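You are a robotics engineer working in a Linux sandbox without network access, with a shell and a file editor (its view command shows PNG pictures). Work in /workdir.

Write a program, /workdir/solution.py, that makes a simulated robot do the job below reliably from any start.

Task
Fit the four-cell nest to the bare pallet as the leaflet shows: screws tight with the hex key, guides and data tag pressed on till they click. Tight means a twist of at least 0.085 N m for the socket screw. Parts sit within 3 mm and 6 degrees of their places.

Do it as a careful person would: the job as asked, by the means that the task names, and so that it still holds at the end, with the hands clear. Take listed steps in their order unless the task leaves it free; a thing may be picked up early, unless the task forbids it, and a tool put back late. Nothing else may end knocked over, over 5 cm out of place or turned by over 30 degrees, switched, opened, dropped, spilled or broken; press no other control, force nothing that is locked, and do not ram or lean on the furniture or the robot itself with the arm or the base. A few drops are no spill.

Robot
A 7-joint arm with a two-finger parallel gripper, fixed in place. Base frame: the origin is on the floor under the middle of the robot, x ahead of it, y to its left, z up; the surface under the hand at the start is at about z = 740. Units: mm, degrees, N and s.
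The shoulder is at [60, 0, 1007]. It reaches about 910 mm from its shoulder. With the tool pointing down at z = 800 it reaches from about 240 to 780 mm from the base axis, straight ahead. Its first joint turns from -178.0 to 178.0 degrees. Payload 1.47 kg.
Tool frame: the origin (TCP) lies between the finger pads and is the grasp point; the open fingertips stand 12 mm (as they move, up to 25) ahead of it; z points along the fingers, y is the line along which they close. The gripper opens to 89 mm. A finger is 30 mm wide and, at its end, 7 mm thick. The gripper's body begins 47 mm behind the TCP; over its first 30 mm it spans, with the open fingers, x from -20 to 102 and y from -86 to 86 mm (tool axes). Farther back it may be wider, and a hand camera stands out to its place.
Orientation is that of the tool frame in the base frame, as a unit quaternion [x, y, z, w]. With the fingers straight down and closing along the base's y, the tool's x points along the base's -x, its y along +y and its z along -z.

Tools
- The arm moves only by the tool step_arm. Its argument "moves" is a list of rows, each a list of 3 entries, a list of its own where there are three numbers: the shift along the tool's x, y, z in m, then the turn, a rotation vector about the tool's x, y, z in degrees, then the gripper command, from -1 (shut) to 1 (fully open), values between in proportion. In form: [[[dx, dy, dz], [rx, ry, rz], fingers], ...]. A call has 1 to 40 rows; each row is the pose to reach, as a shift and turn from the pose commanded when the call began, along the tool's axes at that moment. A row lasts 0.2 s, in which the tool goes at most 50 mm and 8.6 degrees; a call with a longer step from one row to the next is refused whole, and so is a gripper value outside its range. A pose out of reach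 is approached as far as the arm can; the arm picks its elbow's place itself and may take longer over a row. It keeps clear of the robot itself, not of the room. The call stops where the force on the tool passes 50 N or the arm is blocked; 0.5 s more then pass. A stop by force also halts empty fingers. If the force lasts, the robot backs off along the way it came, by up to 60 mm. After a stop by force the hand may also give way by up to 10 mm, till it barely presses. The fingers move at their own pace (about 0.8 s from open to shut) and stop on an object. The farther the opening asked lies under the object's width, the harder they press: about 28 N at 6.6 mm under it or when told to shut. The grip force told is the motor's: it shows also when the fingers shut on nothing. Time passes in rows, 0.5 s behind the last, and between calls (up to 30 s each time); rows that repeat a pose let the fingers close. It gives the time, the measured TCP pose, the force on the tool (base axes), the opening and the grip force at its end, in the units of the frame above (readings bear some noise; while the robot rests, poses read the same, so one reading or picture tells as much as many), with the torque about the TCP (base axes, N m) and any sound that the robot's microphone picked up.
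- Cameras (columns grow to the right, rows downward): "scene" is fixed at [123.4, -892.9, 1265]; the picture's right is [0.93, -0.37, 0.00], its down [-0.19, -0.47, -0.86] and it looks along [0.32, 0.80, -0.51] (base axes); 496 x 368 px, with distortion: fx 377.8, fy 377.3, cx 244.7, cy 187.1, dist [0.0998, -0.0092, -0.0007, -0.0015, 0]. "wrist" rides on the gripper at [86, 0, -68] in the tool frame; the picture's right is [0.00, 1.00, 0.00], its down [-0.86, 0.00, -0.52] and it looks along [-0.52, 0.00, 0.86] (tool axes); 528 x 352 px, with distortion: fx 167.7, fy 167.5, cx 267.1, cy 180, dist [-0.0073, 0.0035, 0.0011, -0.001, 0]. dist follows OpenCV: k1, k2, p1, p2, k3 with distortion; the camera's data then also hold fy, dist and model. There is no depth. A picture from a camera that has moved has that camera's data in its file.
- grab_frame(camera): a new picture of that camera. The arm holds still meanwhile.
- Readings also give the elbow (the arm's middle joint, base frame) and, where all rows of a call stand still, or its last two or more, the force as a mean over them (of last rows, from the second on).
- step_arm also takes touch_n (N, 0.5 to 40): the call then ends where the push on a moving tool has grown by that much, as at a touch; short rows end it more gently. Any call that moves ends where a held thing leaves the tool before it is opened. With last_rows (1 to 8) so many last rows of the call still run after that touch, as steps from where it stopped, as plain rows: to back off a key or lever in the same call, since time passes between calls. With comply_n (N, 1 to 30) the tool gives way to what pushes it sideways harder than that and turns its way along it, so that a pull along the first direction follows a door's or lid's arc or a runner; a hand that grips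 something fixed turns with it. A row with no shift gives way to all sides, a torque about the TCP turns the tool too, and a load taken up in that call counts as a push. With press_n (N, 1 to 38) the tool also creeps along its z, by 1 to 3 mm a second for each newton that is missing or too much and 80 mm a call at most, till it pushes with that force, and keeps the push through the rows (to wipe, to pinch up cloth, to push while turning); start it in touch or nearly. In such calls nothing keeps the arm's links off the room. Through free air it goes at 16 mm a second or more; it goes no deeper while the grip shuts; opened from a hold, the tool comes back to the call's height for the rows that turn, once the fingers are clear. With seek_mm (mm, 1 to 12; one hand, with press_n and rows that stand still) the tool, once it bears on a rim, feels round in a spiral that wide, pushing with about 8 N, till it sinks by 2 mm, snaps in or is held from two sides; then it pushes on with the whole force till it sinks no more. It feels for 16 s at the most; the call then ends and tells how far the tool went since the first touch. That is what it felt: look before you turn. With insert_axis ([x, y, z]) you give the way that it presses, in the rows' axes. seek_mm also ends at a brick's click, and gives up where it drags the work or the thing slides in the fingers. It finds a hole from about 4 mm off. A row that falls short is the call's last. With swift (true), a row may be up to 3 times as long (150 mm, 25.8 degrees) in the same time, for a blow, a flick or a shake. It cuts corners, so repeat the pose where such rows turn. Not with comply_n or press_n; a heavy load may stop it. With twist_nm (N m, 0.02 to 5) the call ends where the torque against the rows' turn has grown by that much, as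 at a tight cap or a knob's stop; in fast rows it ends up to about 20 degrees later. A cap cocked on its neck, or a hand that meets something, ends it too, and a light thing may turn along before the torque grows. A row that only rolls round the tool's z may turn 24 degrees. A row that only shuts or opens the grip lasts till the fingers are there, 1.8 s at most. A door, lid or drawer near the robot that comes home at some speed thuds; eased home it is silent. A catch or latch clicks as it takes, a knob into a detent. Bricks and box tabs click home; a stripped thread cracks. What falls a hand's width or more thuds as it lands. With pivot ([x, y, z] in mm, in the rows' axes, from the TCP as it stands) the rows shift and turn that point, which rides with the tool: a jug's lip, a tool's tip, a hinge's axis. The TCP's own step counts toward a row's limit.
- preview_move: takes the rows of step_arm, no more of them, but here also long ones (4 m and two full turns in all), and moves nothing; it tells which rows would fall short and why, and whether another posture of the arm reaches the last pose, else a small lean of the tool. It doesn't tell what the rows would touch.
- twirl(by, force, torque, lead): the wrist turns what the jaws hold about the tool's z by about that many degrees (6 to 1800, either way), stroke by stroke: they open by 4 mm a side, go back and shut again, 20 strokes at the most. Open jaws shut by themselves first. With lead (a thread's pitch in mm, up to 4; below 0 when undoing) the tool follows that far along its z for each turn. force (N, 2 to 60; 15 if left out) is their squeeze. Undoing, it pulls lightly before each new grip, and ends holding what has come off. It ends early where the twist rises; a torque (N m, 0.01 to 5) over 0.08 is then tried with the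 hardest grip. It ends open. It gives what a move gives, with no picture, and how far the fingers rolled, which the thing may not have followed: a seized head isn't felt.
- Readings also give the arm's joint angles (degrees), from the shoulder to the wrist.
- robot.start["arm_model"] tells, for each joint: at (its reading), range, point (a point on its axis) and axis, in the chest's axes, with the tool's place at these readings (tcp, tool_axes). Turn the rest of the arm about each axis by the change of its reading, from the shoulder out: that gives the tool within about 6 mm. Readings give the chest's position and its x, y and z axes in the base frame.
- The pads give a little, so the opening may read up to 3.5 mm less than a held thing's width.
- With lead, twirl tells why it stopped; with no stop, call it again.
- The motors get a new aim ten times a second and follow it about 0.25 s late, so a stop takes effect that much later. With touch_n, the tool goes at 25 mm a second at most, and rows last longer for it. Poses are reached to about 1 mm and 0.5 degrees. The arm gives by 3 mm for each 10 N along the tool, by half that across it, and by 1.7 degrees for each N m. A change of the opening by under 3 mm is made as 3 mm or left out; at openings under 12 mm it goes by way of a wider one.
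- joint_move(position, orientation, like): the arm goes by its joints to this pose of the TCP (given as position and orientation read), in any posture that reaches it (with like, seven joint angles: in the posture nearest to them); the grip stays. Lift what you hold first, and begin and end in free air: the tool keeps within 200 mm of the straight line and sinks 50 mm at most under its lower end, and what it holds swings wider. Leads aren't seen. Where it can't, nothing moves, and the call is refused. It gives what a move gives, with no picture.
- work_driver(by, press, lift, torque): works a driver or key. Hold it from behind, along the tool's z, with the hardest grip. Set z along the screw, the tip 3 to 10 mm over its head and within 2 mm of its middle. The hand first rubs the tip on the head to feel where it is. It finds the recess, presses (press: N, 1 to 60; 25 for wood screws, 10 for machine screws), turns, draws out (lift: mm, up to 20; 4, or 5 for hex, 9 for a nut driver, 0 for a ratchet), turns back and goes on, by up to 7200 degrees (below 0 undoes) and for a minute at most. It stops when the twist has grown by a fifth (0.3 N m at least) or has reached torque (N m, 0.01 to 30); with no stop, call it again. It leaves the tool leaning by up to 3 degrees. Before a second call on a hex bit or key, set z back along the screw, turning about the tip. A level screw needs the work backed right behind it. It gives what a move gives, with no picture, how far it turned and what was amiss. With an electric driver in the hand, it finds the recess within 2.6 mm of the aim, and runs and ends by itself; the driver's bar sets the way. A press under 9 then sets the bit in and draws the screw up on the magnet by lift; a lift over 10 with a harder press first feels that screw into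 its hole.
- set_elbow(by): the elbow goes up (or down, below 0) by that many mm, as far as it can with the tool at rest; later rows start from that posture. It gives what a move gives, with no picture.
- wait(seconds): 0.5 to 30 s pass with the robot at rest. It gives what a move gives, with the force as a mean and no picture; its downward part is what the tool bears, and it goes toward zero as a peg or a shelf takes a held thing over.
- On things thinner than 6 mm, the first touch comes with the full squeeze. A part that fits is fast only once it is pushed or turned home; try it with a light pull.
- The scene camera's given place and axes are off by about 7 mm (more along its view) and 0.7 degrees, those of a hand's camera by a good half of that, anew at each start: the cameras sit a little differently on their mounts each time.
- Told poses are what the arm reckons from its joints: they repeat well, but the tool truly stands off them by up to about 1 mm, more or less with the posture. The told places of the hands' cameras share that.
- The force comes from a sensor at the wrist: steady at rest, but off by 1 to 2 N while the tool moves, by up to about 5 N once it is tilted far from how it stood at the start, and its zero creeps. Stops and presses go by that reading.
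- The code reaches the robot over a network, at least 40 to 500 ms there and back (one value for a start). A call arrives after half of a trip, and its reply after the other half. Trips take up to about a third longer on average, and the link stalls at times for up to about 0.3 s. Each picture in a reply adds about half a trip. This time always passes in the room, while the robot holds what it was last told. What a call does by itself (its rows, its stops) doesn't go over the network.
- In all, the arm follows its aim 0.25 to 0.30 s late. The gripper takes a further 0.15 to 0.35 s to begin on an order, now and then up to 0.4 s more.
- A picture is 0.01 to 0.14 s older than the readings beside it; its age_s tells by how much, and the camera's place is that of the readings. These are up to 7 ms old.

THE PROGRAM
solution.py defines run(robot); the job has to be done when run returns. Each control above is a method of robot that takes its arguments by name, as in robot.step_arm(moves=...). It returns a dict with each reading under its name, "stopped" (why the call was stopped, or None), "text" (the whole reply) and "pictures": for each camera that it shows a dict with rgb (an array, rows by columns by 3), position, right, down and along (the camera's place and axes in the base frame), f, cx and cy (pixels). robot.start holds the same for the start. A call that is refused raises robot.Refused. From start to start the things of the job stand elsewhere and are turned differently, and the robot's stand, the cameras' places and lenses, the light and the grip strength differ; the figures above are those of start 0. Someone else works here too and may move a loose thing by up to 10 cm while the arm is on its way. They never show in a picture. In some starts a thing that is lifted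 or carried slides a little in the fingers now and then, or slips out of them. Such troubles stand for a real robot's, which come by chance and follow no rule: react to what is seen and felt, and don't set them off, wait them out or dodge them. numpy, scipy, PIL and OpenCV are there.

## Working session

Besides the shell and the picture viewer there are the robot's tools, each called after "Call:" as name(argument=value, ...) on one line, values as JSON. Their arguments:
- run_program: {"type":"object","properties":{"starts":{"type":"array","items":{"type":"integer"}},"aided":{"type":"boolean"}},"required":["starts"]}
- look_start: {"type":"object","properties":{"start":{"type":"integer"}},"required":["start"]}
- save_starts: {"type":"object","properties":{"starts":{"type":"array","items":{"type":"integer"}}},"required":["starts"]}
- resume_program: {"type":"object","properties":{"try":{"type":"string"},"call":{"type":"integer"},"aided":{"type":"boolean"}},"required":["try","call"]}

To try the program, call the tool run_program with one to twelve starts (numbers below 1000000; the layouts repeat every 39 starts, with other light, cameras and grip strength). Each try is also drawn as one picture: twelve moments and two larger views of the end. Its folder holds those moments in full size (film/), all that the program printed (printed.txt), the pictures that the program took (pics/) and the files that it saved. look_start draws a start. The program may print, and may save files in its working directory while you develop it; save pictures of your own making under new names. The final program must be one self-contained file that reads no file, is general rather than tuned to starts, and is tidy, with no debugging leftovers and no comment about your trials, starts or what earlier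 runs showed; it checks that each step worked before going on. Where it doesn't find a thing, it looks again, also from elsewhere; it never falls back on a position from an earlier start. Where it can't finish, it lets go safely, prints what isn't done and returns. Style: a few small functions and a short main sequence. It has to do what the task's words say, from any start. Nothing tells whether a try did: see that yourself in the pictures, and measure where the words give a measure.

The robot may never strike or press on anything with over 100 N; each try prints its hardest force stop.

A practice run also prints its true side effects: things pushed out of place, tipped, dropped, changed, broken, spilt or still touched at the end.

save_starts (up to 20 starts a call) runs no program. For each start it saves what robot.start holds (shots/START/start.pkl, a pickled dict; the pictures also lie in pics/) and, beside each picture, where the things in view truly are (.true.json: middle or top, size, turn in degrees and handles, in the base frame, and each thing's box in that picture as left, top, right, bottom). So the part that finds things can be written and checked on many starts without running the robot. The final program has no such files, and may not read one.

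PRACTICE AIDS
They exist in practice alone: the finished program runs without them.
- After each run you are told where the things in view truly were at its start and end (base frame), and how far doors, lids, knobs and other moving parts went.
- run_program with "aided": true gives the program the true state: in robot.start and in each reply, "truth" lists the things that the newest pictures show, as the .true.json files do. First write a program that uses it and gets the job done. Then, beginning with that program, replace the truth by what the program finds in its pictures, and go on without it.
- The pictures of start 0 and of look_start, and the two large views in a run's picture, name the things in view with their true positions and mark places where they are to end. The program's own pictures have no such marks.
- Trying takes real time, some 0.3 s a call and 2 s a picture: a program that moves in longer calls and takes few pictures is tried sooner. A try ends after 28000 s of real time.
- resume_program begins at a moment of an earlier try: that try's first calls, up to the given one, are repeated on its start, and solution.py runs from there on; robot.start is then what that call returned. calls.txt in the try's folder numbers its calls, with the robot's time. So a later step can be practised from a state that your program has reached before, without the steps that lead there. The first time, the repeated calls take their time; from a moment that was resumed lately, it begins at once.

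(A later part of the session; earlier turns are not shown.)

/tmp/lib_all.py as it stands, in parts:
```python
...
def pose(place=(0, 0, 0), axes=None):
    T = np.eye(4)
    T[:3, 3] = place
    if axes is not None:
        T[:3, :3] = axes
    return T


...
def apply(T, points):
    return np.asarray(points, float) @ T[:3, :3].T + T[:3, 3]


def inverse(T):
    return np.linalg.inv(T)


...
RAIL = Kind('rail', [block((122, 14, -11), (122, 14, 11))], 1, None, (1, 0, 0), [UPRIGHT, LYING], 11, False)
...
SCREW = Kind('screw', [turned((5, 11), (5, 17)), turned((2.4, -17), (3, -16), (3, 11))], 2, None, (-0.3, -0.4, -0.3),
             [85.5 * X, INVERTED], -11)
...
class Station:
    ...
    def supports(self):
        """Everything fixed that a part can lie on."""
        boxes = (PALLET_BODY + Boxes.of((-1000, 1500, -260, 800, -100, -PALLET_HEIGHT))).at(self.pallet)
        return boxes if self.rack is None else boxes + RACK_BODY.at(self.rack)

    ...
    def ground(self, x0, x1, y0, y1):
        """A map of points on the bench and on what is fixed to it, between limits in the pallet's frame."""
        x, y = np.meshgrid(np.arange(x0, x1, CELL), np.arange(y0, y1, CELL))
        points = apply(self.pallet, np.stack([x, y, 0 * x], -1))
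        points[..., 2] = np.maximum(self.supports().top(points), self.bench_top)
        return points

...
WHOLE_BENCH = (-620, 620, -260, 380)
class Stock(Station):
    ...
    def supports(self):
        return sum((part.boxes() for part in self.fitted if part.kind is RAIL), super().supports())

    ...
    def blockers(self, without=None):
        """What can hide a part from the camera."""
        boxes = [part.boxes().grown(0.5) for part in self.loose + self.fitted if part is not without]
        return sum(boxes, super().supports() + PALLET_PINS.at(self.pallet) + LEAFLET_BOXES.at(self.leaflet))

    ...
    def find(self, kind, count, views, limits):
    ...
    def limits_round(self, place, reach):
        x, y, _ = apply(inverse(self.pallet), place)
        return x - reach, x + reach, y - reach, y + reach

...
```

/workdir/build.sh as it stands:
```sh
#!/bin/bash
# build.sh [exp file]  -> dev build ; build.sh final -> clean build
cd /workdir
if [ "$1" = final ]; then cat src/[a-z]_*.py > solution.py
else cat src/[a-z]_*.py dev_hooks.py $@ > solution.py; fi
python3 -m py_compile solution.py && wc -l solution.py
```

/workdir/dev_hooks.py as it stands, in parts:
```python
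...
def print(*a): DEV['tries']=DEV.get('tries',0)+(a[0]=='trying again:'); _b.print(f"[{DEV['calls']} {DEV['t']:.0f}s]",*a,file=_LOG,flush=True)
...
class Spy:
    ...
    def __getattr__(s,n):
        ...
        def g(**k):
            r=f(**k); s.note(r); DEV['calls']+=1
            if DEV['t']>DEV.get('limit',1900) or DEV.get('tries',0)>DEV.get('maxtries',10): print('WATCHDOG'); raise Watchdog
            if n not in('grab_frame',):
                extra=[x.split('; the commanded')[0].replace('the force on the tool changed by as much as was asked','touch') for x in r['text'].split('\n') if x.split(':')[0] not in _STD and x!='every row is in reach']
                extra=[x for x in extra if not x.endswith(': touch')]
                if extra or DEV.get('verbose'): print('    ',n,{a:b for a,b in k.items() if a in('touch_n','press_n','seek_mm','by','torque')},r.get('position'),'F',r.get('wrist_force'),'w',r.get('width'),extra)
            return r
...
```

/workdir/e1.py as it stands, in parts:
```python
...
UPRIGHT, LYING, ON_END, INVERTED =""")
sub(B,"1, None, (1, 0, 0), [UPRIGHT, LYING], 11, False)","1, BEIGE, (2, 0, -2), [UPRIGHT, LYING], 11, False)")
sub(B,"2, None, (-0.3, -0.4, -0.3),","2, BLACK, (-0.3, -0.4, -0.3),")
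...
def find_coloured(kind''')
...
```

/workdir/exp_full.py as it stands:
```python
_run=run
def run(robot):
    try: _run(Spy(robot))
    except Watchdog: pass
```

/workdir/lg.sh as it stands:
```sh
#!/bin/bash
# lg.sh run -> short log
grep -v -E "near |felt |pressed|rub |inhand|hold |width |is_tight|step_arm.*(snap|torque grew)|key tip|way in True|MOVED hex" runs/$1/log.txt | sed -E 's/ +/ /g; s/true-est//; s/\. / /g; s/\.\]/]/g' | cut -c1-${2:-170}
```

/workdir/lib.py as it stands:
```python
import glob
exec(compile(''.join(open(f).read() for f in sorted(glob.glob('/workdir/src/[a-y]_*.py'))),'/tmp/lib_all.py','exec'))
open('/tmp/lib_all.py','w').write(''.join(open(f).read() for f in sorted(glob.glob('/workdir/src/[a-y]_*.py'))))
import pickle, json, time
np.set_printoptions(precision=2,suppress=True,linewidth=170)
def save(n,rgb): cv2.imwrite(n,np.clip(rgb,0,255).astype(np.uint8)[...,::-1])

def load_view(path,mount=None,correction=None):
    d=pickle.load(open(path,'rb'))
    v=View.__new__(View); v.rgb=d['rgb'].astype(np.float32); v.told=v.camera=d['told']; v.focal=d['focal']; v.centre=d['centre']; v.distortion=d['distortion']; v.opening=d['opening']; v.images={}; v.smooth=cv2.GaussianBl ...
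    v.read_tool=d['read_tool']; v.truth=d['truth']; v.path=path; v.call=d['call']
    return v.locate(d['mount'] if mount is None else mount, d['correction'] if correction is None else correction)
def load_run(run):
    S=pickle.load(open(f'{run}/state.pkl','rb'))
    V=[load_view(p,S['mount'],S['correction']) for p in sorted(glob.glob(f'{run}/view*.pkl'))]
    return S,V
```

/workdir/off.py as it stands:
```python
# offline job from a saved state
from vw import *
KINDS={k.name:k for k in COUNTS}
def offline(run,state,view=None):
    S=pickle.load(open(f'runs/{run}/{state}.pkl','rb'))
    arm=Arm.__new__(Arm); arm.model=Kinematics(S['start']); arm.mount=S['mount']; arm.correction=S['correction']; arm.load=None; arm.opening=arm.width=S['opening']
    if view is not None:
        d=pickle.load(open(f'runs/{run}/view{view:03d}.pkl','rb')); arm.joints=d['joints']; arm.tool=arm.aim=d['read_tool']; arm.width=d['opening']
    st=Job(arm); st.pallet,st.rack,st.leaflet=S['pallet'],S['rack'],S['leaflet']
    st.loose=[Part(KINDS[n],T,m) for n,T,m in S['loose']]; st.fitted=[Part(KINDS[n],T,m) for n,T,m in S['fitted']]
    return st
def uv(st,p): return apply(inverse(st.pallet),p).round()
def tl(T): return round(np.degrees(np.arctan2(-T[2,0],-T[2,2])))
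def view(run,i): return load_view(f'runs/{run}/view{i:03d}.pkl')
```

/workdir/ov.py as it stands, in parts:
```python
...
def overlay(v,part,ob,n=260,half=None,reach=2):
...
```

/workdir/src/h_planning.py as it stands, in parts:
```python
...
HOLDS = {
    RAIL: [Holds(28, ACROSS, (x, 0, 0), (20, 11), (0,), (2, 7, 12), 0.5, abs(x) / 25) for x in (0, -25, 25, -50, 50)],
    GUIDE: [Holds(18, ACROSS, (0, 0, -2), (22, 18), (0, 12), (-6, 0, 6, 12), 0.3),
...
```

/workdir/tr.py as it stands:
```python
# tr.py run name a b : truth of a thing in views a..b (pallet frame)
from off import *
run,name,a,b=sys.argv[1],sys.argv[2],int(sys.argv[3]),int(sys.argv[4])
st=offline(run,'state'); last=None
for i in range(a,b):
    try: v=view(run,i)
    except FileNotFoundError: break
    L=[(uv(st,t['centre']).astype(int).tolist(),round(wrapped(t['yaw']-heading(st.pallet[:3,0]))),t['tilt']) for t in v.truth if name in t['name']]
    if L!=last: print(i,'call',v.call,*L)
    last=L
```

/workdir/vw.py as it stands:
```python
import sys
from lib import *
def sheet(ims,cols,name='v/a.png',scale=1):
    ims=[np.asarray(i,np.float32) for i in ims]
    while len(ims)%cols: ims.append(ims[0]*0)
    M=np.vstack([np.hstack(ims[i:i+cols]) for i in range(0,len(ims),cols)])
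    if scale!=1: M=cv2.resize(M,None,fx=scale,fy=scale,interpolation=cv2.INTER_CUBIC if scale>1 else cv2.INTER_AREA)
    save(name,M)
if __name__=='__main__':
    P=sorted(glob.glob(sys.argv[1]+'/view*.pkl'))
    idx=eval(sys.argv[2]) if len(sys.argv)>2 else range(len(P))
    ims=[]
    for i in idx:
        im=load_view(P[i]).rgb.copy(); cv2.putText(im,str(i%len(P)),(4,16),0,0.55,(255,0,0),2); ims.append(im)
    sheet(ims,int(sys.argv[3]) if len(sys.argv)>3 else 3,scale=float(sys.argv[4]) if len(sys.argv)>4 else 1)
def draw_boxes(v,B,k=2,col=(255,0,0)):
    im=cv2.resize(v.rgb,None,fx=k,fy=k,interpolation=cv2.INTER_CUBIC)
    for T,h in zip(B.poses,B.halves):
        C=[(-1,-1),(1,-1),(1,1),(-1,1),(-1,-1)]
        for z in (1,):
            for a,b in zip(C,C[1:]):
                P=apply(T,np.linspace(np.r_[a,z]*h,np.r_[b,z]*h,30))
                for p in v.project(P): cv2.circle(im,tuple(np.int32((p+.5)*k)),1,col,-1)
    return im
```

```bash
cd /workdir && sed -i "s#'src/#'#g" e1.py && python3 e1.py && cat > t8.py <<'E'
from off import *
st=offline('030_start6','state92',33); st.loose=[p for p in st.loose if p.kind is not RAIL]
V=[view('030_start6',i) for i in (33,34,35)]
t=time.time(); R=st.find(RAIL,V,WHOLE_BENCH); print([(p.match,apply(inverse(st.pallet),p.place)) for p in R],time.time()-t)
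t=time.time(); R=find_coloured(RAIL,1,V,st.ground(*WHOLE_BENCH),st.supports(),st.blockers()); print([(p.match,apply(inverse(st.pallet),p.place),p.pose[:3,2]) for p in R],time.time()-t)
st=offline('030_start5','state205',47); st.loose=[p for p in st.loose if p.kind is not SCREW]
for I in ((47,48),(49,50,51),(54,55,56),(57,58,59),(62,63,64),(71,72,73),(74,75,76,77,78)):
    V=[view('030_start5',i) for i in I]
    t=time.time();print(I,[(round(p.match,2),uv(st,p.place)) for p in find_coloured(SCREW,4,V,st.ground(*WHOLE_BENCH),st.supports(),st.blockers())],time.time()-t)
E
python3 t8.py
```

```text
[(np.float64(1.0), array([-201.1 ,    6.89,   11.34]))] 0.34181833267211914
[(np.float64(0.6087294096538409), array([-201.34,    6.76,   11.  ]), array([-0., -0.,  1.]))] 3.5134716033935547
(47, 48) [(np.float64(0.86), array([302.,  99., -26.])), (np.float64(0.51), array([ 181., -244.,  -26.])), (np.float64(0.45), array([ 172., -249.,  -13.]))] 2.343170642852783
(49, 50, 51) [(np.float64(0.89), array([302.,  98., -26.])), (np.float64(0.61), array([  90., -203.,  -26.])), (np.float64(0.5), array([  56., -270.,  -26.])), (np.float64(0.46), array([ 188., -246.,  -26.]))] 3.504396677017212
(54, 55, 56) [] 3.204679012298584
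(57, 58, 59) [(np.float64(0.82), array([300.,  97., -26.])), (np.float64(0.49), array([  44., -197.,  -26.])), (np.float64(0.46), array([-352.,  293.,  -22.]))] 4.871479034423828
(62, 63, 64) [(np.float64(0.52), array([-180.,  130.,  -10.]))] 3.4407215118408203
(71, 72, 73) [] 3.5010783672332764
(74, 75, 76, 77, 78) [(np.float64(0.8), array([301.,  98., -26.]))] 6.6347150802612305
```

```bash
cd /workdir && sed -i 's/(0,), (2, 7, 12), 0.5, abs(x) \/ 25)/(0,), (2, 5, 7, 9), 0.5, abs(x) \/ 25)/' src/h_planning.py && cat > t8.py <<'E'
from off import *
from ov import overlay
st=offline('030_start6','state92',33); st.loose=[p for p in st.loose if p.kind is not RAIL]
V=[view('030_start6',i) for i in (33,34,35)]
R=find_coloured(RAIL,1,V,st.ground(*st.limits_round(apply(st.pallet,(-200,0,0)),200)),st.supports(),st.blockers())
sheet([overlay(v,R[0],st.blockers(),500,135) for v in V],3)
E
python3 t8.py
```

```text
(no output)
```

View /workdir/v/a.png

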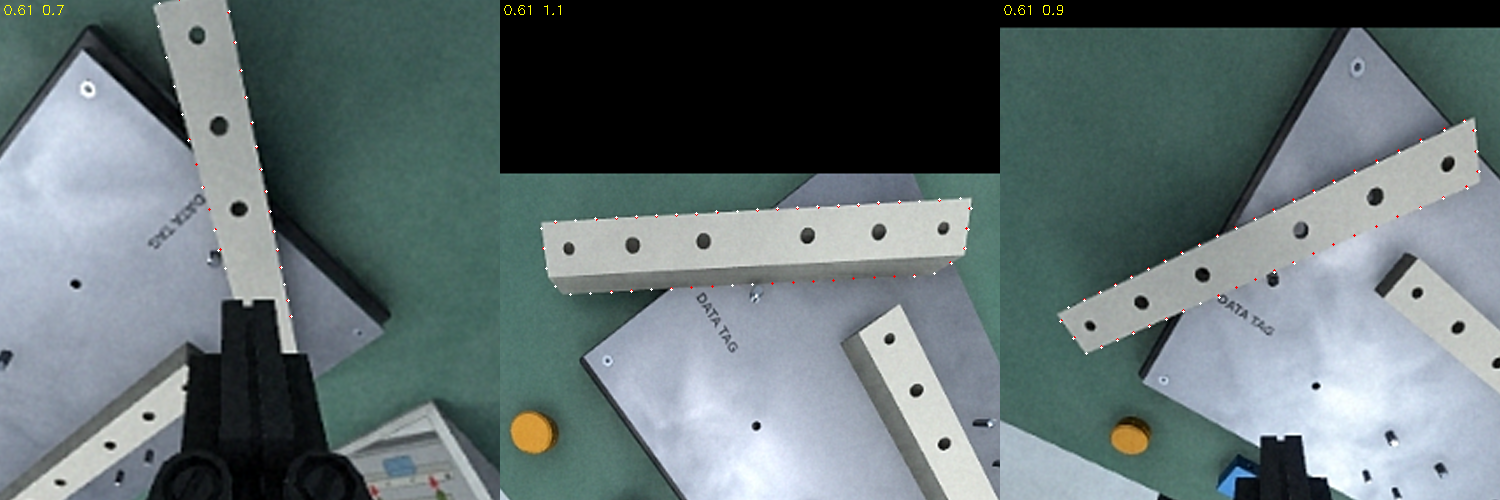

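```bash
cd /workdir && sed -i 's/BEIGE, (2, 0, -2)/BEIGE, (3.5, 0, -3.5)/' src/b_models.py && sed -i 's/^sheet.*/print(R[0].match,uv(st,R[0].place))/' t8.py && python3 t8.py && sed -i "s/DEV.get('limit',1900)/DEV.get('limit',2400)/; s/DEV.get('maxtries',10)/DEV.get('maxtries',12)/" dev_hooks.py && ./build.sh dev_trace.py exp_full.py
```

```text
0.7719969405646032 [-201.    6.   12.]
2013 solution.py
```

Call:
run_program(starts=[5,6,7,8,9,10,11,1], aided=true)

```text
start 5: the program ran to its end; ended at 1554 s after 778 calls; force stops 0; side effects: none; picture: runs/031_start5/film.png
truly, at the start (base frame, mm): nest rail middle [509.0, 320.0, 751.0], turned -4.0 degrees; stop post middle [603.0, -209.0, 756.0], turned -103.0 degrees; stop post middle [272.0, -198.0, 756.0], turned 6.0 degrees; nest rail middle [474.0, 432.0, 751.0], turned 28.0 degrees; stop post middle [336.0, -247.0, 760.0], turned 165.0 degrees; stop post middle [283.0, -137.0, 756.0], turned 175.0 degrees; coding peg middle [247.0, 60.0, 759.0], turned -5.0 degrees; side guide middle [269.0, 266.0, 749.0], turned 119.0 degrees; socket screw middle [282.0, -235.0, 744.0], turned 123.0 degrees; socket screw middle [534.0, -246.0, 746.0], turned 102.0 degrees; side guide middle [228.0, -16.0, 749.0], turned -118.0 degrees; socket screw middle [466.0, -383.0, 746.0], turned -36.0 degrees; socket screw middle [670.0, -226.0, 744.0], turned -8.0 degrees; data tag middle [201.0, -97.0, 748.0], turned 53.0 degrees; bare pallet middle [442.0, 55.0, 761.0], turned -90.0 degrees; leaflet middle [733.0, 24.0, 873.0], turned -91.0 degrees
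truly, at the end (base frame, mm): nest rail middle [487.0, 55.0, 781.0], turned -90.0 degrees; stop post middle [488.0, -15.0, 796.0], turned -110.0 degrees; stop post middle [398.0, 126.0, 796.0], turned 128.0 degrees; nest rail middle [397.0, 55.0, 781.0], turned -90.0 degrees; stop post middle [487.0, 126.0, 796.0], turned -79.0 degrees; stop post middle [397.0, -16.0, 796.0], turned 174.0 degrees; coding peg middle [402.0, -125.0, 777.0], turned -19.0 degrees; side guide middle [529.0, 55.0, 790.0], turned -90.0 degrees; socket screw middle [487.0, -53.0, 781.0], turned 37.0 degrees; socket screw middle [397.0, -53.0, 781.0], turned 34.0 degrees; side guide middle [356.0, 55.0, 790.0], turned -90.0 degrees; socket screw middle [487.0, 163.0, 781.0], turned 76.0 degrees; socket screw middle [397.0, 163.0, 781.0], turned -112.0 degrees; data tag middle [442.0, 235.0, 778.0], turned 41.0 degrees; bare pallet middle [442.0, 55.0, 761.0], turned -90.0 degrees; leaflet middle [733.0, 24.0, 873.0], turned -91.0 degrees

start 6: the program ran to its end; ended at 2380 s after 1362 calls; force stops 0; side effects: none; picture: runs/031_start6/film.png
truly, at the start (base frame, mm): nest rail middle [142.0, 550.0, 751.0], turned 43.0 degrees; stop post middle [447.0, 68.0, 756.0], turned 150.0 degrees; stop post middle [490.0, 53.0, 756.0], turned -170.0 degrees; nest rail middle [148.0, 712.0, 751.0], turned -113.0 degrees; stop post middle [546.0, 458.0, 756.0], turned -28.0 degrees; stop post middle [717.0, 53.0, 756.0], turned -167.0 degrees; coding peg middle [506.0, -30.0, 759.0], turned 175.0 degrees; side guide middle [202.0, 318.0, 749.0], turned -45.0 degrees; socket screw middle [384.0, 105.0, 744.0], turned -132.0 degrees; side guide middle [347.0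, 176.0, 749.0], turned 122.0 degrees; socket screw middle [468.0, -2.0, 744.0], turned -144.0 degrees; socket screw middle [601.0, 17.0, 748.0], turned 132.0 degrees; data tag middle [105.0, 398.0, 748.0], turned -28.0 degrees; bare pallet middle [380.0, 387.0, 761.0], turned -45.0 degrees
truly, at the end (base frame, mm): nest rail middle [412.0, 419.0, 781.0], turned -45.0 degrees; stop post middle [447.0, 68.0, 756.0], turned 150.0 degrees; stop post middle [490.0, 53.0, 756.0], turned -170.0 degrees; nest rail middle [348.0, 355.0, 781.0], turned 135.0 degrees; stop post middle [546.0, 458.0, 756.0], turned -28.0 degrees; stop post middle [717.0, 53.0, 756.0], turned -167.0 degrees; coding peg middle [506.0, -30.0, 759.0], turned 175.0 degrees; side guide middle [202.0, 318.0, 749.0], turned -45.0 degrees; side guide middle [347.0, 176.0, 749.0], turned 122.0 degrees; socket screw middle [424.0, 279.0, 781.0], turned 104.0 degrees; socket screw middle [488.0, 342.0, 781.0], turned -86.0 degrees; data tag middle [105.0, 398.0, 748.0], turned -28.0 degrees; hex key middle [626.0, 26.0, 764.0], turned -104.0 degrees; prismatic cell middle [912.0, -89.0, 793.0], turned -45.0 degrees; bridge busbar middle [829.0, -182.0, 750.0], turned -49.0 degrees; prismatic cell middle [953.0, -130.0, 793.0], turned -45.0 degrees

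start 7: the program ran to its end; ended at 1993 s after 1157 calls; force stops 0; side effects: none; picture: runs/031_start7/film.png
truly, at the start (base frame, mm): nest rail middle [213.0, 598.0, 751.0], turned 47.0 degrees; stop post middle [499.0, 2.0, 756.0], turned 180.0 degrees; stop post middle [495.0, 485.0, 756.0], turned -65.0 degrees; nest rail middle [87.0, 605.0, 751.0], turned -153.0 degrees; stop post middle [741.0, 247.0, 756.0], turned 116.0 degrees; stop post middle [380.0, 146.0, 756.0], turned -143.0 degrees; coding peg middle [518.0, -36.0, 759.0], turned -54.0 degrees; side guide middle [301.0, 234.0, 749.0], turned 133.0 degrees; socket screw middle [492.0, 58.0, 744.0], turned 171.0 degrees; side guide middle [406.0, 81.0, 749.0], turned 149.0 degrees; socket screw middle [349.0, 188.0, 744.0], turned -43.0 degrees; data tag middle [218.0, 319.0, 748.0], turned 78.0 degrees; bare pallet middle [380.0, 387.0, 761.0], turned -45.0 degrees
truly, at the end (base frame, mm): nest rail middle [348.0, 355.0, 781.0], turned -45.0 degrees; stop post middle [499.0, 2.0, 756.0], turned 180.0 degrees; stop post middle [495.0, 485.0, 756.0], turned -65.0 degrees; nest rail middle [411.0, 419.0, 781.0], turned 135.0 degrees; stop post middle [741.0, 247.0, 756.0], turned 116.0 degrees; stop post middle [380.0, 146.0, 756.0], turned -143.0 degrees; coding peg middle [518.0, -36.0, 759.0], turned -54.0 degrees; side guide middle [301.0, 234.0, 749.0], turned 133.0 degrees; socket screw middle [272.0, 431.0, 786.0], turned 90.0 degrees; socket screw middle [488.0, 342.0, 786.0], turned -105.0 degrees; side guide middle [406.0, 81.0, 749.0], turned 149.0 degrees; socket screw middle [335.0, 495.0, 786.0], turned 164.0 degrees; socket screw middle [424.0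, 279.0, 786.0], turned -28.0 degrees; data tag middle [218.0, 319.0, 748.0], turned 78.0 degrees; prismatic cell middle [912.0, -89.0, 793.0], turned -45.0 degrees; bridge busbar middle [829.0, -182.0, 750.0], turned -49.0 degrees

start 8: the program ran to its end; ended at 484 s after 257 calls; force stops 0; side effects: none; picture: runs/031_start8/film.png
truly, at the start (base frame, mm): nest rail middle [203.0, 573.0, 751.0], turned 47.0 degrees; stop post middle [793.0, 354.0, 756.0], turned 45.0 degrees; stop post middle [475.0, 128.0, 756.0], turned 88.0 degrees; nest rail middle [122.0, 663.0, 751.0], turned -150.0 degrees; stop post middle [720.0, 52.0, 760.0], turned 35.0 degrees; stop post middle [380.0, 201.0, 756.0], turned -8.0 degrees; coding peg middle [448.0, 158.0, 759.0], turned -42.0 degrees; side guide middle [332.0, 250.0, 749.0], turned 158.0 degrees; socket screw middle [520.0, 94.0, 744.0], turned -178.0 degrees; socket screw middle [771.0, 62.0, 744.0], turned -89.0 degrees; side guide middle [571.0, 24.0, 749.0], turned -140.0 degrees; socket screw middle [614.0, 438.0, 744.0], turned 16.0 degrees; socket screw middle [695.0, 89.0, 748.0], turned -54.0 degrees; data tag middle [256.0, 317.0, 748.0], turned 100.0 degrees; bare pallet middle [450.0, 387.0, 761.0], turned -45.0 degrees
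truly, at the end (base frame, mm): nest rail middle [419.0, 355.0, 781.0], turned -45.0 degrees; stop post middle [793.0, 354.0, 756.0], turned 45.0 degrees; stop post middle [475.0, 128.0, 756.0], turned 88.0 degrees; nest rail middle [482.0, 419.0, 781.0], turned 135.0 degrees; stop post middle [720.0, 52.0, 760.0], turned 35.0 degrees; stop post middle [380.0, 201.0, 756.0], turned -8.0 degrees; coding peg middle [448.0, 158.0, 759.0], turned -42.0 degrees; side guide middle [332.0, 250.0, 749.0], turned 158.0 degrees; socket screw middle [559.0, 342.0, 786.0], turned -150.0 degrees; socket screw middle [762.0, 4.0, 744.0], turned -99.0 degrees; side guide middle [571.0, 24.0, 749.0], turned -140.0 degrees; socket screw middle [592.0, 461.0, 744.0], turned -1.0 degrees; socket screw middle [695.0, 103.0, 748.0], turned -35.0 degrees; data tag middle [256.0, 317.0, 748.0], turned 100.0 degrees; hex key middle [747.0, 132.0, 796.0], turned 45.0 degrees; prismatic cell middle [983.0, -89.0, 793.0], turned -45.0 degrees

start 9: the program ran to its end; ended at 1102 s after 568 calls; force stops 0; side effects: none; picture: runs/031_start9/film.png
truly, at the start (base frame, mm): nest rail middle [101.0, 523.0, 751.0], turned -138.0 degrees; stop post middle [639.0, 337.0, 756.0], turned -91.0 degrees; stop post middle [661.0, -10.0, 748.0], turned 44.0 degrees; nest rail middle [136.0, 728.0, 751.0], turned 9.0 degrees; stop post middle [420.0, 90.0, 756.0], turned 127.0 degrees; stop post middle [743.0, 150.0, 756.0], turned 114.0 degrees; coding peg middle [777.0, 176.0, 759.0], turned -67.0 degrees; side guide middle [291.0, 231.0, 760.0], turned -66.0 degrees; socket screw middle [665.0, 276.0, 744.0], turned -29.0 degrees; socket screw middle [492.0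, 37.0, 744.0], turned -42.0 degrees; side guide middle [353.0, 144.0, 749.0], turned 38.0 degrees; socket screw middle [442.0, 58.0, 744.0], turned 178.0 degrees; socket screw middle [594.0, 92.0, 748.0], turned 144.0 degrees; data tag middle [163.0, 359.0, 748.0], turned -64.0 degrees; hex key middle [677.0, 132.0, 796.0], turned 45.0 degrees
truly, at the end (base frame, mm): nest rail middle [412.0, 419.0, 781.0], turned 135.0 degrees; stop post middle [639.0, 337.0, 756.0], turned -91.0 degrees; stop post middle [661.0, -10.0, 748.0], turned 44.0 degrees; nest rail middle [348.0, 355.0, 781.0], turned -45.0 degrees; stop post middle [420.0, 90.0, 756.0], turned 127.0 degrees; stop post middle [743.0, 150.0, 756.0], turned 114.0 degrees; coding peg middle [777.0, 176.0, 759.0], turned -67.0 degrees; side guide middle [441.0, 448.0, 790.0], turned -45.0 degrees; socket screw middle [488.0, 342.0, 781.0], turned 95.0 degrees; socket screw middle [335.0, 495.0, 781.0], turned -90.0 degrees; side guide middle [353.0, 144.0, 749.0], turned 38.0 degrees; socket screw middle [424.0, 279.0, 781.0], turned 85.0 degrees; socket screw middle [272.0, 431.0, 781.0], turned -55.0 degrees; data tag middle [163.0, 359.0, 748.0], turned -64.0 degrees; bare pallet middle [380.0, 387.0, 761.0], turned -45.0 degrees; hex key middle [675.0, 132.0, 796.0], turned 45.0 degrees

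start 10: the program ran to its end; ended at 1405 s after 732 calls; force stops 0; side effects: none; picture: runs/031_start10/film.png
truly, at the start (base frame, mm): nest rail middle [520.0, 338.0, 751.0], turned -3.0 degrees; stop post middle [638.0, -266.0, 756.0], turned 102.0 degrees; stop post middle [349.0, -212.0, 756.0], turned -134.0 degrees; nest rail middle [487.0, 470.0, 751.0], turned 134.0 degrees; stop post middle [389.0, -383.0, 756.0], turned 132.0 degrees; stop post middle [365.0, -249.0, 756.0], turned 170.0 degrees; coding peg middle [690.0, -199.0, 759.0], turned 91.0 degrees; side guide middle [313.0, 107.0, 749.0], turned 17.0 degrees; socket screw middle [412.0, -197.0, 746.0], turned 66.0 degrees; socket screw middle [295.0, -228.0, 744.0], turned 131.0 degrees; side guide middle [317.0, -114.0, 749.0], turned -77.0 degrees; socket screw middle [330.0, -14.0, 744.0], turned -105.0 degrees; socket screw middle [711.0, -254.0, 744.0], turned -174.0 degrees; data tag middle [321.0, 230.0, 748.0], turned -111.0 degrees; bare pallet middle [492.0, 55.0, 761.0], turned -90.0 degrees; hex key middle [522.0, -335.0, 796.0], turned 0.0 degrees
truly, at the end (base frame, mm): nest rail middle [447.0, 55.0, 781.0], turned -90.0 degrees; stop post middle [538.0, 126.0, 796.0], turned 174.0 degrees; stop post middle [537.0, -16.0, 796.0], turned -75.0 degrees; nest rail middle [537.0, 55.0, 781.0], turned 90.0 degrees; stop post middle [447.0, 126.0, 796.0], turned -106.0 degrees; stop post middle [447.0, -16.0, 796.0], turned -120.0 degrees; coding peg middle [452.0, -125.0, 777.0], turned 39.0 degrees; side guide middle [406.0, 55.0, 790.0], turned 90.0 degrees; socket screw middle [447.0, 163.0, 781.0], turned 91.0 degrees; socket screw middle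 [537.0, -53.0, 781.0], turned 11.0 degrees; side guide middle [579.0, 55.0, 790.0], turned -90.0 degrees; socket screw middle [537.0, 163.0, 781.0], turned 134.0 degrees; socket screw middle [447.0, -53.0, 781.0], turned -67.0 degrees; data tag middle [492.0, 235.0, 778.0], turned -93.0 degrees; bare pallet middle [492.0, 55.0, 761.0], turned -90.0 degrees; leaflet middle [796.0, 74.0, 873.0], turned -97.0 degrees

start 11: the program ran to its end; ended at 1661 s after 828 calls; force stops 0; side effects: none; picture: runs/031_start11/film.png
truly, at the start (base frame, mm): nest rail middle [461.0, 283.0, 751.0], turned -12.0 degrees; stop post middle [277.0, -417.0, 756.0], turned -47.0 degrees; stop post middle [451.0, -453.0, 756.0], turned 162.0 degrees; nest rail middle [515.0, 407.0, 751.0], turned 154.0 degrees; stop post middle [645.0, -366.0, 756.0], turned 135.0 degrees; stop post middle [661.0, -320.0, 756.0], turned 87.0 degrees; coding peg middle [350.0, -322.0, 750.0], turned 100.0 degrees; side guide middle [312.0, 111.0, 749.0], turned -84.0 degrees; socket screw middle [460.0, -354.0, 748.0], turned 10.0 degrees; socket screw middle [427.0, -248.0, 746.0], turned -177.0 degrees; side guide middle [274.0, -290.0, 749.0], turned -101.0 degrees; socket screw middle [330.0, -284.0, 744.0], turned 121.0 degrees; socket screw middle [624.0, -272.0, 744.0], turned -156.0 degrees; data tag middle [301.0, -186.0, 748.0], turned -53.0 degrees; hex key middle [522.0, -385.0, 796.0], turned 0.0 degrees
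truly, at the end (base frame, mm): nest rail middle [447.0, 5.0, 781.0], turned -90.0 degrees; stop post middle [537.0, 76.0, 796.0], turned 93.0 degrees; stop post middle [538.0, -66.0, 796.0], turned -123.0 degrees; nest rail middle [537.0, 5.0, 781.0], turned 90.0 degrees; stop post middle [447.0, 76.0, 796.0], turned -116.0 degrees; stop post middle [448.0, -66.0, 796.0], turned 168.0 degrees; coding peg middle [452.0, -175.0, 777.0], turned 132.0 degrees; side guide middle [406.0, 5.0, 790.0], turned -90.0 degrees; socket screw middle [447.0, -103.0, 781.0], turned -174.0 degrees; socket screw middle [537.0, 113.0, 781.0], turned -14.0 degrees; side guide middle [579.0, 5.0, 790.0], turned -90.0 degrees; socket screw middle [537.0, -103.0, 781.0], turned 7.0 degrees; socket screw middle [447.0, 113.0, 781.0], turned -17.0 degrees; data tag middle [492.0, 185.0, 778.0], turned -55.0 degrees; bare pallet middle [492.0, 5.0, 761.0], turned -90.0 degrees; leaflet middle [817.0, -3.0, 873.0], turned -92.0 degrees

start 1: the program ran to its end; ended at 444 s after 231 calls; force stops 0; side effects: none; picture: runs/031_start1/film.png
truly, at the start (base frame, mm): nest rail middle [642.0, 224.0, 751.0], turned -1.0 degrees; stop post middle [671.0, -503.0, 756.0], turned -169.0 degrees; stop post middle [486.0, -459.0, 760.0], turned -46.0 degrees; nest rail middle [584.0, 364.0, 751.0], turned -145.0 degrees; stop post middle [353.0, -328.0, 756.0], turned 156.0 degrees; stop post middle [418.0, -393.0, 756.0], turned 53.0 degrees; coding peg middle [654.0, -338.0, 759.0], turned -78.0 degrees; side guide middle [343.0, -401.0, 749.0], turned 137.0 degrees; socket screw middle [733.0, -418.0, 744.0], turned -86.0 degrees; socket screw middle [317.0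, -219.0, 744.0], turned 144.0 degrees; side guide middle [358.0, -262.0, 749.0], turned 77.0 degrees; socket screw middle [429.0, -489.0, 744.0], turned -93.0 degrees; socket screw middle [587.0, -477.0, 746.0], turned -39.0 degrees; data tag middle [343.0, -154.0, 748.0], turned -37.0 degrees; bare pallet middle [542.0, -45.0, 761.0], turned -90.0 degrees
truly, at the end (base frame, mm): nest rail middle [587.0, -45.0, 781.0], turned -90.0 degrees; stop post middle [671.0, -503.0, 756.0], turned -169.0 degrees; stop post middle [486.0, -459.0, 760.0], turned -46.0 degrees; nest rail middle [602.0, 219.0, 754.0], turned 179.0 degrees; stop post middle [353.0, -328.0, 756.0], turned 156.0 degrees; stop post middle [418.0, -393.0, 756.0], turned 53.0 degrees; coding peg middle [654.0, -338.0, 759.0], turned -78.0 degrees; side guide middle [343.0, -401.0, 749.0], turned 137.0 degrees; socket screw middle [733.0, -418.0, 744.0], turned -86.0 degrees; socket screw middle [317.0, -219.0, 744.0], turned 144.0 degrees; side guide middle [358.0, -262.0, 749.0], turned 77.0 degrees; socket screw middle [429.0, -489.0, 744.0], turned -93.0 degrees; socket screw middle [587.0, -477.0, 746.0], turned -39.0 degrees; data tag middle [343.0, -154.0, 748.0], turned -37.0 degrees; bare pallet middle [542.0, -45.0, 761.0], turned -90.0 degrees
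```

```bash
cd /workdir && ./lg.sh 031_start1 | tail -n +2 | head -70
```

```text
[33 54s] set up [('rail', [-268.0, 100.0, -18.0], np.float64(1.0)), ('rail', [-409.0, 42.0, -18.0], np.float64(1.0)), ('x key', [390.0, 30.0, 26.0], np.float64(0.86)), ('
[33 54s] === advance rail [ 0 45 11]
[37 87s] take rail [-268 100 -19] m1.00 cost 0.9 w 28 43 tilts 0 0 to [ 0 45 11] view 16
[56 115s] DONE rail  [1.28 0.25 0.26] tilt 0 0.0 yaw -90.0 -90.1 
[56 115s] === advance rail [ 0 -45 11]
[60 122s] take rail [-408 43 -19] m1.00 cost 1.0 w 28 43 tilts 0 0 to [ 0 -45 11] view 21
[69 138s] joint_move {} [604.3, 169.6, 837.4] F [1.0, -5.7, 0.7] w 0.0 ['stopped: the held thing left the tool']
[69 138s] trying again: it slipped out of the fingers
[69 138s] LOOK FOR {'rail': 1} view 22
[75 146s] still missing {}
[79 158s] SHOVE rail [-261 60 -13] [-15 -36 0] False 0 0
[96 194s] SHOVE rail [-262 64 -14] [-10 -10 0] False 0 0
[108 214s] SHOVE rail [-262 57 -14] [-15 -36 0] False 0 0
[124 247s] SHOVE rail [-262 64 -15] [-10 -10 0] False 0 0
[136 268s] SHOVE rail [-262 55 -15] [-15 -36 0] False 0 0
[152 302s] SHOVE rail [-262 64 -14] [-11 -10 0] False 0 0
[164 322s] SHOVE rail [-262 62 -14] [ 0 39 0] False 0 0
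[176 345s] SHOVE rail [-262 99 -14] [-15 -36 0] False 0 -25
[194 380s] SHOVE rail [-262 101 -13] [-15 -36 0] False 0 -25
[212 410s] SHOVE rail [-262 102 -13] [ 0 -39 0] False 0 25
[225 434s] SHOVE rail [-263 62 -13] [ 0 39 0] False 0 0
[229 442s] trying again: something is in the way of the fingers
[230 443s] many attempts have failed; not done: fit a rail, fit a screw, fit a screw, fit a screw, fit a screw, tighten a screw, tighten a screw, tighten a screw, tighten
```

```bash
cd /workdir && ./lg.sh 031_start8 | tail -n +2| head -60; echo; ./lg.sh 031_start9 | tail -32
```

```text
[34 48s] set up [('rail', [-427.0, -37.0, -18.0], np.float64(1.0)), ('rail', [-307.0, -43.0, -19.0], np.float64(1.0)), ('x key', [390.0, 30.0, 26.0], np.float64(0.83)), (
[34 48s] === advance rail [ 0 45 11]
[38 77s] take rail [-428 -37 -19] m1.00 cost 0.9 w 28 43 tilts 0 0 to [ 0 45 11] view 17
[55 102s] DONE rail  [ 0.42 0.23 -0.04] tilt 0 0.0 yaw 135.0 -44.9 
[55 102s] === advance rail [ 0 -45 11]
[60 110s] take rail [-306 -43 -19] m1.00 cost 0.9 w 28 43 tilts 0 0 to [ 0 -45 11] view 22
[79 138s] DONE rail  [ 0.95 -0.02 -0.04] tilt 0 0.0 yaw -45.0 -44.9 
[79 138s] === advance screw [108 45 16]
[84 150s] take screw [ 256 -158 -26] m0.87 cost 2.4 w 10 25 tilts -63 22 to [108 45 23] view 27
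[105 182s] DONE screw  [ 0.92 -0.53 -0.04] tilt 0 0.0 yaw -150.0 -44.9 
[105 182s] === advance screw [-108 45 16]
[111 193s] SHOVE screw [383 -37 -22] [-21 0 0] False 0 -25
[124 221s] SHOVE screw [ 79 152 -26] [-39 0 0] False 0 -25
[135 247s] SHOVE screw [ 62 156 -26] [39 0 0] False 0 -25
[148 273s] SHOVE screw [366 -40 -22] [ 0 -33 0] False 0 25
[160 299s] SHOVE screw [ 74 165 -26] [-25 -10 0] False 0 -25
[172 323s] SHOVE screw [456 -3 -26] [ 28 -69 0] False 0 -40
[186 352s] SHOVE screw [ 63 153 -26] [-39 0 0] False 0 -25
[199 376s] SHOVE screw [365 -71 -22] [ 0 27 0] False 50 -41
[213 404s] SHOVE screw [372 -55 -22] [ 2 33 0] True 0 25
[225 430s] SHOVE screw [ 52 145 -26] [-10 11 0] True 0 -25
[237 451s] SHOVE screw [372 -45 -22] [ 3 21 0] True 0 -40
[249 470s] SHOVE screw [374 -28 -22] [-11 10 0] False 0 -25
[256 483s] many attempts have failed; not done: fit a screw, fit a screw, fit a screw, tighten a screw, tighten a screw, tighten a screw, tighten a screw, put the key bac

[325 592s] === tighten screw [-108 45 16]
[363 693s] DONE screw  [ 0.39 0.38 -4.94] tilt 0 0.0 yaw -90.0 -45.0 
[363 693s] === tighten screw [108 -45 16]
[401 794s] DONE screw  [ 0.25 0.73 -4.94] tilt 0 0.0 yaw 85.0 -45.0 
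[401 794s] === tighten screw [-108 -45 16]
[439 898s] DONE screw  [ 1.02 0.03 -4.94] tilt 0 0.0 yaw -55.0 -45.0 
[439 898s] === advance hex key [390 30 26]
[439 898s] PUT BACK
[449 914s] DONE hex key  [-1.16 0.02 0.06] tilt 3 0.0 yaw 45.0 45.0 
[449 914s] === advance side guide [-0 86 20]
[454 923s] take side guide [ 47 -173 -10] m0.88 cost 0.2 w 64 79 tilts 7 7 to [-0 86 20] view 110
[482 962s] DONE side guide  [1.37 1.09 0.06] tilt 0 0.0 yaw -45.0 -45.0 
[482 962s] === advance side guide [ -0 -85 20]
[487 970s] take side guide [ 152 -190 -21] m0.84 cost 3.6 w 64 79 tilts 45 -45 to [ -0 -85 20] view 115
[491 977s] trying again: the side guide has moved
[496 987s] take side guide [ 152 -190 -21] m0.79 cost 3.6 w 64 79 tilts 45 -45 to [ -0 -85 20] view 118
[500 992s] trying again: the side guide has moved
[505 1002s] take side guide [ 152 -190 -21] m0.78 cost 3.6 w 64 79 tilts 45 -45 to [ -0 -85 20] view 121
[509 1008s] trying again: the side guide has moved
[514 1017s] take side guide [ 152 -190 -21] m0.80 cost 3.6 w 64 79 tilts 45 -45 to [ -0 -85 20] view 124
[518 1023s] trying again: the side guide has moved
[523 1032s] take side guide [ 152 -190 -21] m0.80 cost 3.6 w 64 79 tilts 45 -45 to [ -0 -85 20] view 127
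[527 1038s] trying again: the side guide has moved
[532 1048s] take side guide [ 152 -190 -21] m0.82 cost 3.6 w 64 79 tilts 45 -45 to [ -0 -85 20] view 130
[536 1053s] trying again: the side guide has moved
[541 1063s] take side guide [ 152 -190 -21] m0.78 cost 3.6 w 64 79 tilts 45 -45 to [ -0 -85 20] view 133
[545 1068s] trying again: the side guide has moved
[550 1078s] take side guide [ 152 -190 -21] m0.81 cost 3.6 w 64 79 tilts 45 -45 to [ -0 -85 20] view 136
[554 1083s] trying again: the side guide has moved
[559 1093s] take side guide [ 152 -190 -21] m0.80 cost 3.6 w 64 79 tilts 45 -45 to [ -0 -85 20] view 139
[563 1099s] trying again: the side guide has moved
[564 1102s] WATCHDOG
```

```bash
cd /workdir && ./lg.sh 031_start7 150 | tail -n +8| head -90
```

```text
[62 130s] still missing {}
[62 130s] trying again: it is no longer where it was seen
[66 139s] take rail [-259 128 -19] m1.00 cost 1.8 w 28 35 tilts -15 -15 to [ 0 -45 11] view 25
[75 156s] joint_move {} [266.3, 625.5, 863.9] F [-0.4, -0.2, -0.4] w 0.0 ['stopped: the held thing left the tool']
[75 156s] trying again: it slipped out of the fingers
[75 156s] LOOK FOR {'rail': 1} view 26
[81 166s] still missing {}
[85 174s] take rail [-256 100 -19] m1.00 cost 2.5 w 28 35 tilts -7 -7 to [ 0 -45 11] view 31
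[105 208s] DONE rail  [0.12 0.6 0.26] tilt 0 0.0 yaw -45.0 -45.0 
[105 208s] === advance screw [108 45 16]
[110 221s] take screw [ 312 -153 -26] m0.90 cost 2.6 w 10 25 tilts -55 30 to [108 45 23] view 36
[130 258s] DONE screw  [0.12 0.35 0.26] tilt 0 0.0 yaw -105.0 -45.0 
[130 258s] === advance screw [-108 45 16]
[134 269s] take screw [ 119 -162 -26] m0.92 cost 4.8 w 34 41 tilts 0 0 to [-165 -70 4] view 41
[153 309s] take screw [-166 -70 4] m0.92 cost 2.8 w 10 25 tilts 48 -38 to [-108 45 27] view 44
[174 347s] DONE screw  [-0.17 0.59 0.26] tilt 0 0.0 yaw 164.0 -45.0 
[174 347s] === advance screw [108 -45 16]
[179 357s] SHOVE screw [424 159 -26] [-36 -36 0] False 0 -40
[193 388s] SHOVE screw [389 133 -26] [-47 -19 0] False 0 -25
[207 420s] take screw [474 -87 -26] m0.94 cost 4.4 w 34 41 tilts 0 0 to [-165 70 4] view 53
[225 459s] take screw [-165 70 4] m0.93 cost 4.5 w 10 25 tilts 18 -68 to [108 -45 31] view 56
[244 491s] DONE screw  [-0.23 0.98 0.26] tilt 0 0.0 yaw -28.0 -45.0 
[244 491s] === advance screw [-108 -45 16]
[251 504s] SHOVE screw [342 116 -26] [-75 0 0] False 0 -25
[262 532s] take screw [295 126 -26] m0.92 cost 4.3 w 34 41 tilts 0 0 to [-165 70 4] view 63
[279 565s] take screw [-166 70 4] m0.93 cost 4.9 w 10 25 tilts 18 -68 to [-108 -45 31] view 66
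[297 595s] DONE screw  [0.48 0.22 0.26] tilt 0 0.0 yaw 90.0 -45.0 
[297 595s] === tighten screw [108 45 16]
[302 604s] take hex key [390 30 26] m0.79 cost 0.0 w 18 33 tilts -1 0 to [390 30 26] view 71
[312 624s] joint_move {} [603.5, 245.5, 916.1] F [-1.2, 2.1, 0.6] w 0.0 ['heard: thud', 'stopped: the held thing left the tool']
[312 624s] trying again: it slipped out of the fingers
[312 624s] LOOK FOR {'hex key': 1} view 72
[318 632s] still missing {'hex key': 1}
[318 632s] === advance hex key [390 30 26]
[318 632s] LOOK FOR {'hex key': 1} view 75
[388 741s] still missing {'hex key': 1}
[388 741s] LOOK FOR {'hex key': 1} view 108
[457 852s] still missing {'hex key': 1}
[457 852s] LOOK FOR {'hex key': 1} view 141
[526 964s] still missing {'hex key': 1}
[526 964s] LOOK FOR {'hex key': 1} view 174
[596 1077s] still missing {'hex key': 1}
[596 1077s] LOOK FOR {'hex key': 1} view 207
[666 1187s] still missing {'hex key': 1}
[666 1187s] LOOK FOR {'hex key': 1} view 240
[736 1301s] still missing {'hex key': 1}
[736 1301s] LOOK FOR {'hex key': 1} view 273
[806 1418s] still missing {'hex key': 1}
[806 1418s] LOOK FOR {'hex key': 1} view 306
[876 1531s] still missing {'hex key': 1}
[876 1531s] LOOK FOR {'hex key': 1} view 339
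[946 1648s] still missing {'hex key': 1}
[946 1648s] LOOK FOR {'hex key': 1} view 372
[1016 1758s] still missing {'hex key': 1}
[1016 1758s] LOOK FOR {'hex key': 1} view 405
[1085 1871s] still missing {'hex key': 1}
[1085 1871s] LOOK FOR {'hex key': 1} view 438
[1155 1988s] still missing {'hex key': 1}
[1155 1988s] many attempts have failed; not done: tighten a screw, tighten a screw, tighten a screw, tighten a screw, put the key back, fit a side gui
```

```bash
cd /workdir && ./lg.sh 031_start6 150 | tail -n +2| head -120
```

```text
[30 51s] set up [('rail', [-284.0, -52.0, -19.0], np.float64(1.0)), ('rail', [-394.0, 66.0, -19.0], np.float64(1.0)), ('x key', [390.0, 30.0, 26.0], n
[30 51s] === advance rail [-0 45 11]
[34 82s] take rail [-284 -52 -19] m0.83 cost 0.9 w 28 43 tilts 0 0 to [-0 45 11] view 15
[52 109s] DONE rail  [ 0.7 0.33 -0.14] tilt 0 0.0 yaw -45.0 -45.0 
[52 109s] === advance rail [ 0 -45 11]
[56 119s] take rail [-394 66 -19] m1.00 cost 1.2 w 28 43 tilts -15 -15 to [ 0 -45 11] view 20
[76 155s] DONE rail  [ 0.31 -0 -0.14] tilt 0 0.0 yaw 135.0 -45.0 
[76 155s] === advance screw [108 45 16]
[81 170s] take screw [ 418 -105 -22] m0.91 cost 2.4 w 10 25 tilts 18 -68 to [108 45 27] view 25
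[100 203s] DONE screw  [ 0.29 -0.34 -0.14] tilt 0 0.0 yaw 122.0 -45.0 
[100 203s] === advance screw [-108 45 16]
[105 218s] take screw [ 202 -196 -26] m0.93 cost 3.4 w 10 25 tilts -48 38 to [-108 45 27] view 30
[124 249s] DONE screw  [ 0.1 -0 -0.14] tilt 0 0.0 yaw -167.0 -45.0 
[124 249s] === advance screw [108 -45 16]
[129 261s] take screw [ 337 -212 -26] m0.91 cost 3.9 w 10 25 tilts 18 -68 to [108 -45 31] view 35
[149 294s] DONE screw  [-0.1 0.33 -0.14] tilt 0 0.0 yaw -48.0 -45.0 
[149 294s] === advance screw [-108 -45 16]
[155 306s] SHOVE screw [242 -10 -26] [ 0 39 0] False 0 0
[166 331s] SHOVE screw [231 7 -26] [11 31 0] True 0 0
[177 355s] SHOVE screw [231 12 -26] [11 31 0] True 0 0
[188 378s] SHOVE screw [233 18 -26] [ 7 20 0] True 0 -25
[199 401s] SHOVE screw [240 28 -26] [ 0 39 0] False 0 0
[210 424s] SHOVE screw [232 37 -26] [ 8 75 0] True 0 0
[221 444s] SHOVE screw [233 46 -26] [ 6 75 0] True 0 0
[232 465s] take screw [235 57 -26] m0.93 cost 5.3 w 34 41 tilts 0 0 to [-165 70 4] view 54
[250 497s] take screw [-165 69 4] m0.92 cost 4.5 w 10 25 tilts 18 -68 to [-108 -45 31] view 57
[259 515s] joint_move {} [290.0, 536.9, 894.0] F [0.1, -0.4, 0.2] w 0.0 ['stopped: the held thing left the tool']
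[259 515s] trying again: it slipped out of the fingers
[259 515s] LOOK FOR {'screw': 1} view 58
[265 523s] still missing {}
[269 532s] take screw [-197 56 4] m0.78 cost 2.7 w 10 25 tilts -48 38 to [-108 -45 27] view 63
[287 564s] DONE screw  [ 0.71 -0.33 -0.14] tilt 0 0.0 yaw -14.0 -45.0 
[287 564s] === tighten screw [108 45 16]
[291 572s] take hex key [390 30 26] m0.75 cost 0.0 w 18 33 tilts -1 0 to [390 30 26] view 68
[332 682s] trying again: the key has shifted in the fingers
[333 684s] PUT BACK
[364 733s] take hex key [391 30 26] m0.77 cost 0.0 w 18 33 tilts 0 0 to [390 30 26] view 79
[382 765s] DONE screw  [ 0.29 -0.34 -5.14] tilt 0 0.0 yaw -86.0 -45.0 
[382 765s] === tighten screw [-108 45 16]
[420 875s] DONE screw  [ 0.1 -0 -5.14] tilt 0 0.0 yaw -18.0 -45.0 
[420 875s] === tighten screw [108 -45 16]
[458 987s] DONE screw  [-0.1 0.33 -5.14] tilt 0 0.0 yaw 104.0 -45.0 
[458 987s] === tighten screw [-108 -45 16]
[460 992s] trying again: the key has shifted in the fingers
[460 992s] PUT BACK
[508 1065s] way in False
[516 1077s] LOOK FOR {'hex key': 1} view 99
[523 1089s] still missing {'hex key': 1}
[523 1089s] trying again: it is no longer where it was seen
[523 1089s] === advance hex key [390 30 26]
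[523 1089s] LOOK FOR {'hex key': 1} view 102
[592 1196s] still missing {'hex key': 1}
[592 1196s] LOOK FOR {'hex key': 1} view 135
[663 1305s] still missing {'hex key': 1}
[663 1305s] LOOK FOR {'hex key': 1} view 168
[731 1414s] still missing {'hex key': 1}
[731 1414s] LOOK FOR {'hex key': 1} view 201
[801 1529s] still missing {'hex key': 1}
[801 1529s] LOOK FOR {'hex key': 1} view 234
[872 1633s] still missing {'hex key': 1}
[872 1633s] LOOK FOR {'hex key': 1} view 267
[941 1738s] still missing {'hex key': 1}
[941 1738s] LOOK FOR {'hex key': 1} view 300
[1010 1841s] still missing {'hex key': 1}
[1010 1841s] LOOK FOR {'hex key': 1} view 333
[1080 1945s] still missing {'hex key': 1}
[1080 1945s] LOOK FOR {'hex key': 1} view 366
[1150 2052s] still missing {'hex key': 1}
[1150 2052s] LOOK FOR {'hex key': 1} view 399
[1221 2160s] still missing {'hex key': 1}
[1221 2160s] LOOK FOR {'hex key': 1} view 432
[1291 2265s] still missing {'hex key': 1}
[1291 2265s] LOOK FOR {'hex key': 1} view 465
[1361 2376s] still missing {'hex key': 1}
[1361 2376s] many attempts have failed; not done: tighten a screw, put the key back, fit a side guide, fit a side guide, fit a stop post, fit a stop p
```

```bash
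cd /workdir && python3 tr.py 031_start7 key 68 110; python3 tr.py 031_start6 key 90 110; grep -n -A48 "^\[458 987s\] === tighten" runs/031_start6/log.txt | cut -c1-150 | grep -v pressed | head -40; python3 vw.py runs/031_start7 "[72,73,74,85,86,87]" 3 1
```

```text
68 call 297
69 call 300 ([390, 31, 26], 90, 0)
72 call 314 ([225, 81, 6], -162, 48)
76 call 322
77 call 324 ([225, 81, 6], -162, 48)
90 call 353
93 call 360 ([225, 81, 6], -162, 48)
96 call 366
102 call 378 ([225, 81, 6], -162, 48)
107 call 388
108 call 390 ([225, 81, 6], -162, 48)
109 call 392
90 call 432 ([109, -45, 116], -117, 1)
91 call 437 ([108, -46, 116], -118, 1)
92 call 442 ([108, -44, 115], -118, 1)
93 call 447 ([108, -44, 116], -117, 1)
94 call 452 ([108, -44, 109], -118, 1)
95 call 460 ([-107, -45, 106], -91, 1)
96 call 462 ([389, 31, 82], 90, 1)
97 call 513 ([429, -81, -6], -59, 65)
162:[458 987s] === tighten screw [-108.  -45.   16.]
163-[460 992s] trying again: the key has shifted in the fingers
164-[460 992s] PUT BACK
165-[462 996s]     key tip in tool [ -1.8   1.7 115.1]
166-[462 996s]     hold hex key true-est [0.45 1.84 1.56] tilt 1 0.2 yaw 45.0 45.1 ('in tool', array([ 1.6, -1. , -1.6]))
167-[465 1001s]     felt -1.2
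169-[468 1005s]     felt -0.2
171-[471 1010s]     felt -0.1
173-[474 1014s]     felt -0.2
175-[477 1019s]     felt -0.2
177-[480 1023s]     felt -0.2
179-[483 1028s]     felt -0.0
181-[486 1032s]     felt -0.3
183-[489 1037s]     felt -0.1
185-[492 1041s]     felt -0.3
187-[495 1046s]     felt 0.0
189-[498 1050s]     felt -0.3
191-[501 1054s]     felt -0.3
193-[504 1059s]     felt -0.1
195-[507 1063s]     felt -0.2
197-[508 1065s]     way in False
198-[509 1068s]     MOVED hex key [681.0, 135.0, 832.0] 45.0 -> [634.0, 37.0, 765.0] -77.0 65
199-[510 1072s]     MOVED hex key [634.0, 37.0, 765.0] -77.0 -> [626.0, 26.0, 764.0] -104.0 65
200-[516 1077s]     near 97 [-1.4  2.7  0. ] m0.10
201-[516 1077s]     near 97 [-1.4  2.7  0. ] m0.10
202-[516 1077s] LOOK FOR {'hex key': 1} view 99
203-[523 1089s]     near 99 [ 0. -1. -0.] m0.06
204-[523 1089s]    still missing {'hex key': 1}
205-[523 1089s] trying again: it is no longer where it was seen
206-[523 1089s] === advance hex key [390.  30.  26.]
207-[523 1089s] LOOK FOR {'hex key': 1} view 102
208-[529 1099s]     near 102 [ 1.9 -0.  -0. ] m0.05
209-[543 1120s]     near 105 [-1.4  3.2 -0. ] m0.05
210-[559 1149s]     near 111 [ 4.6 -0.3  0. ] m0.07
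```

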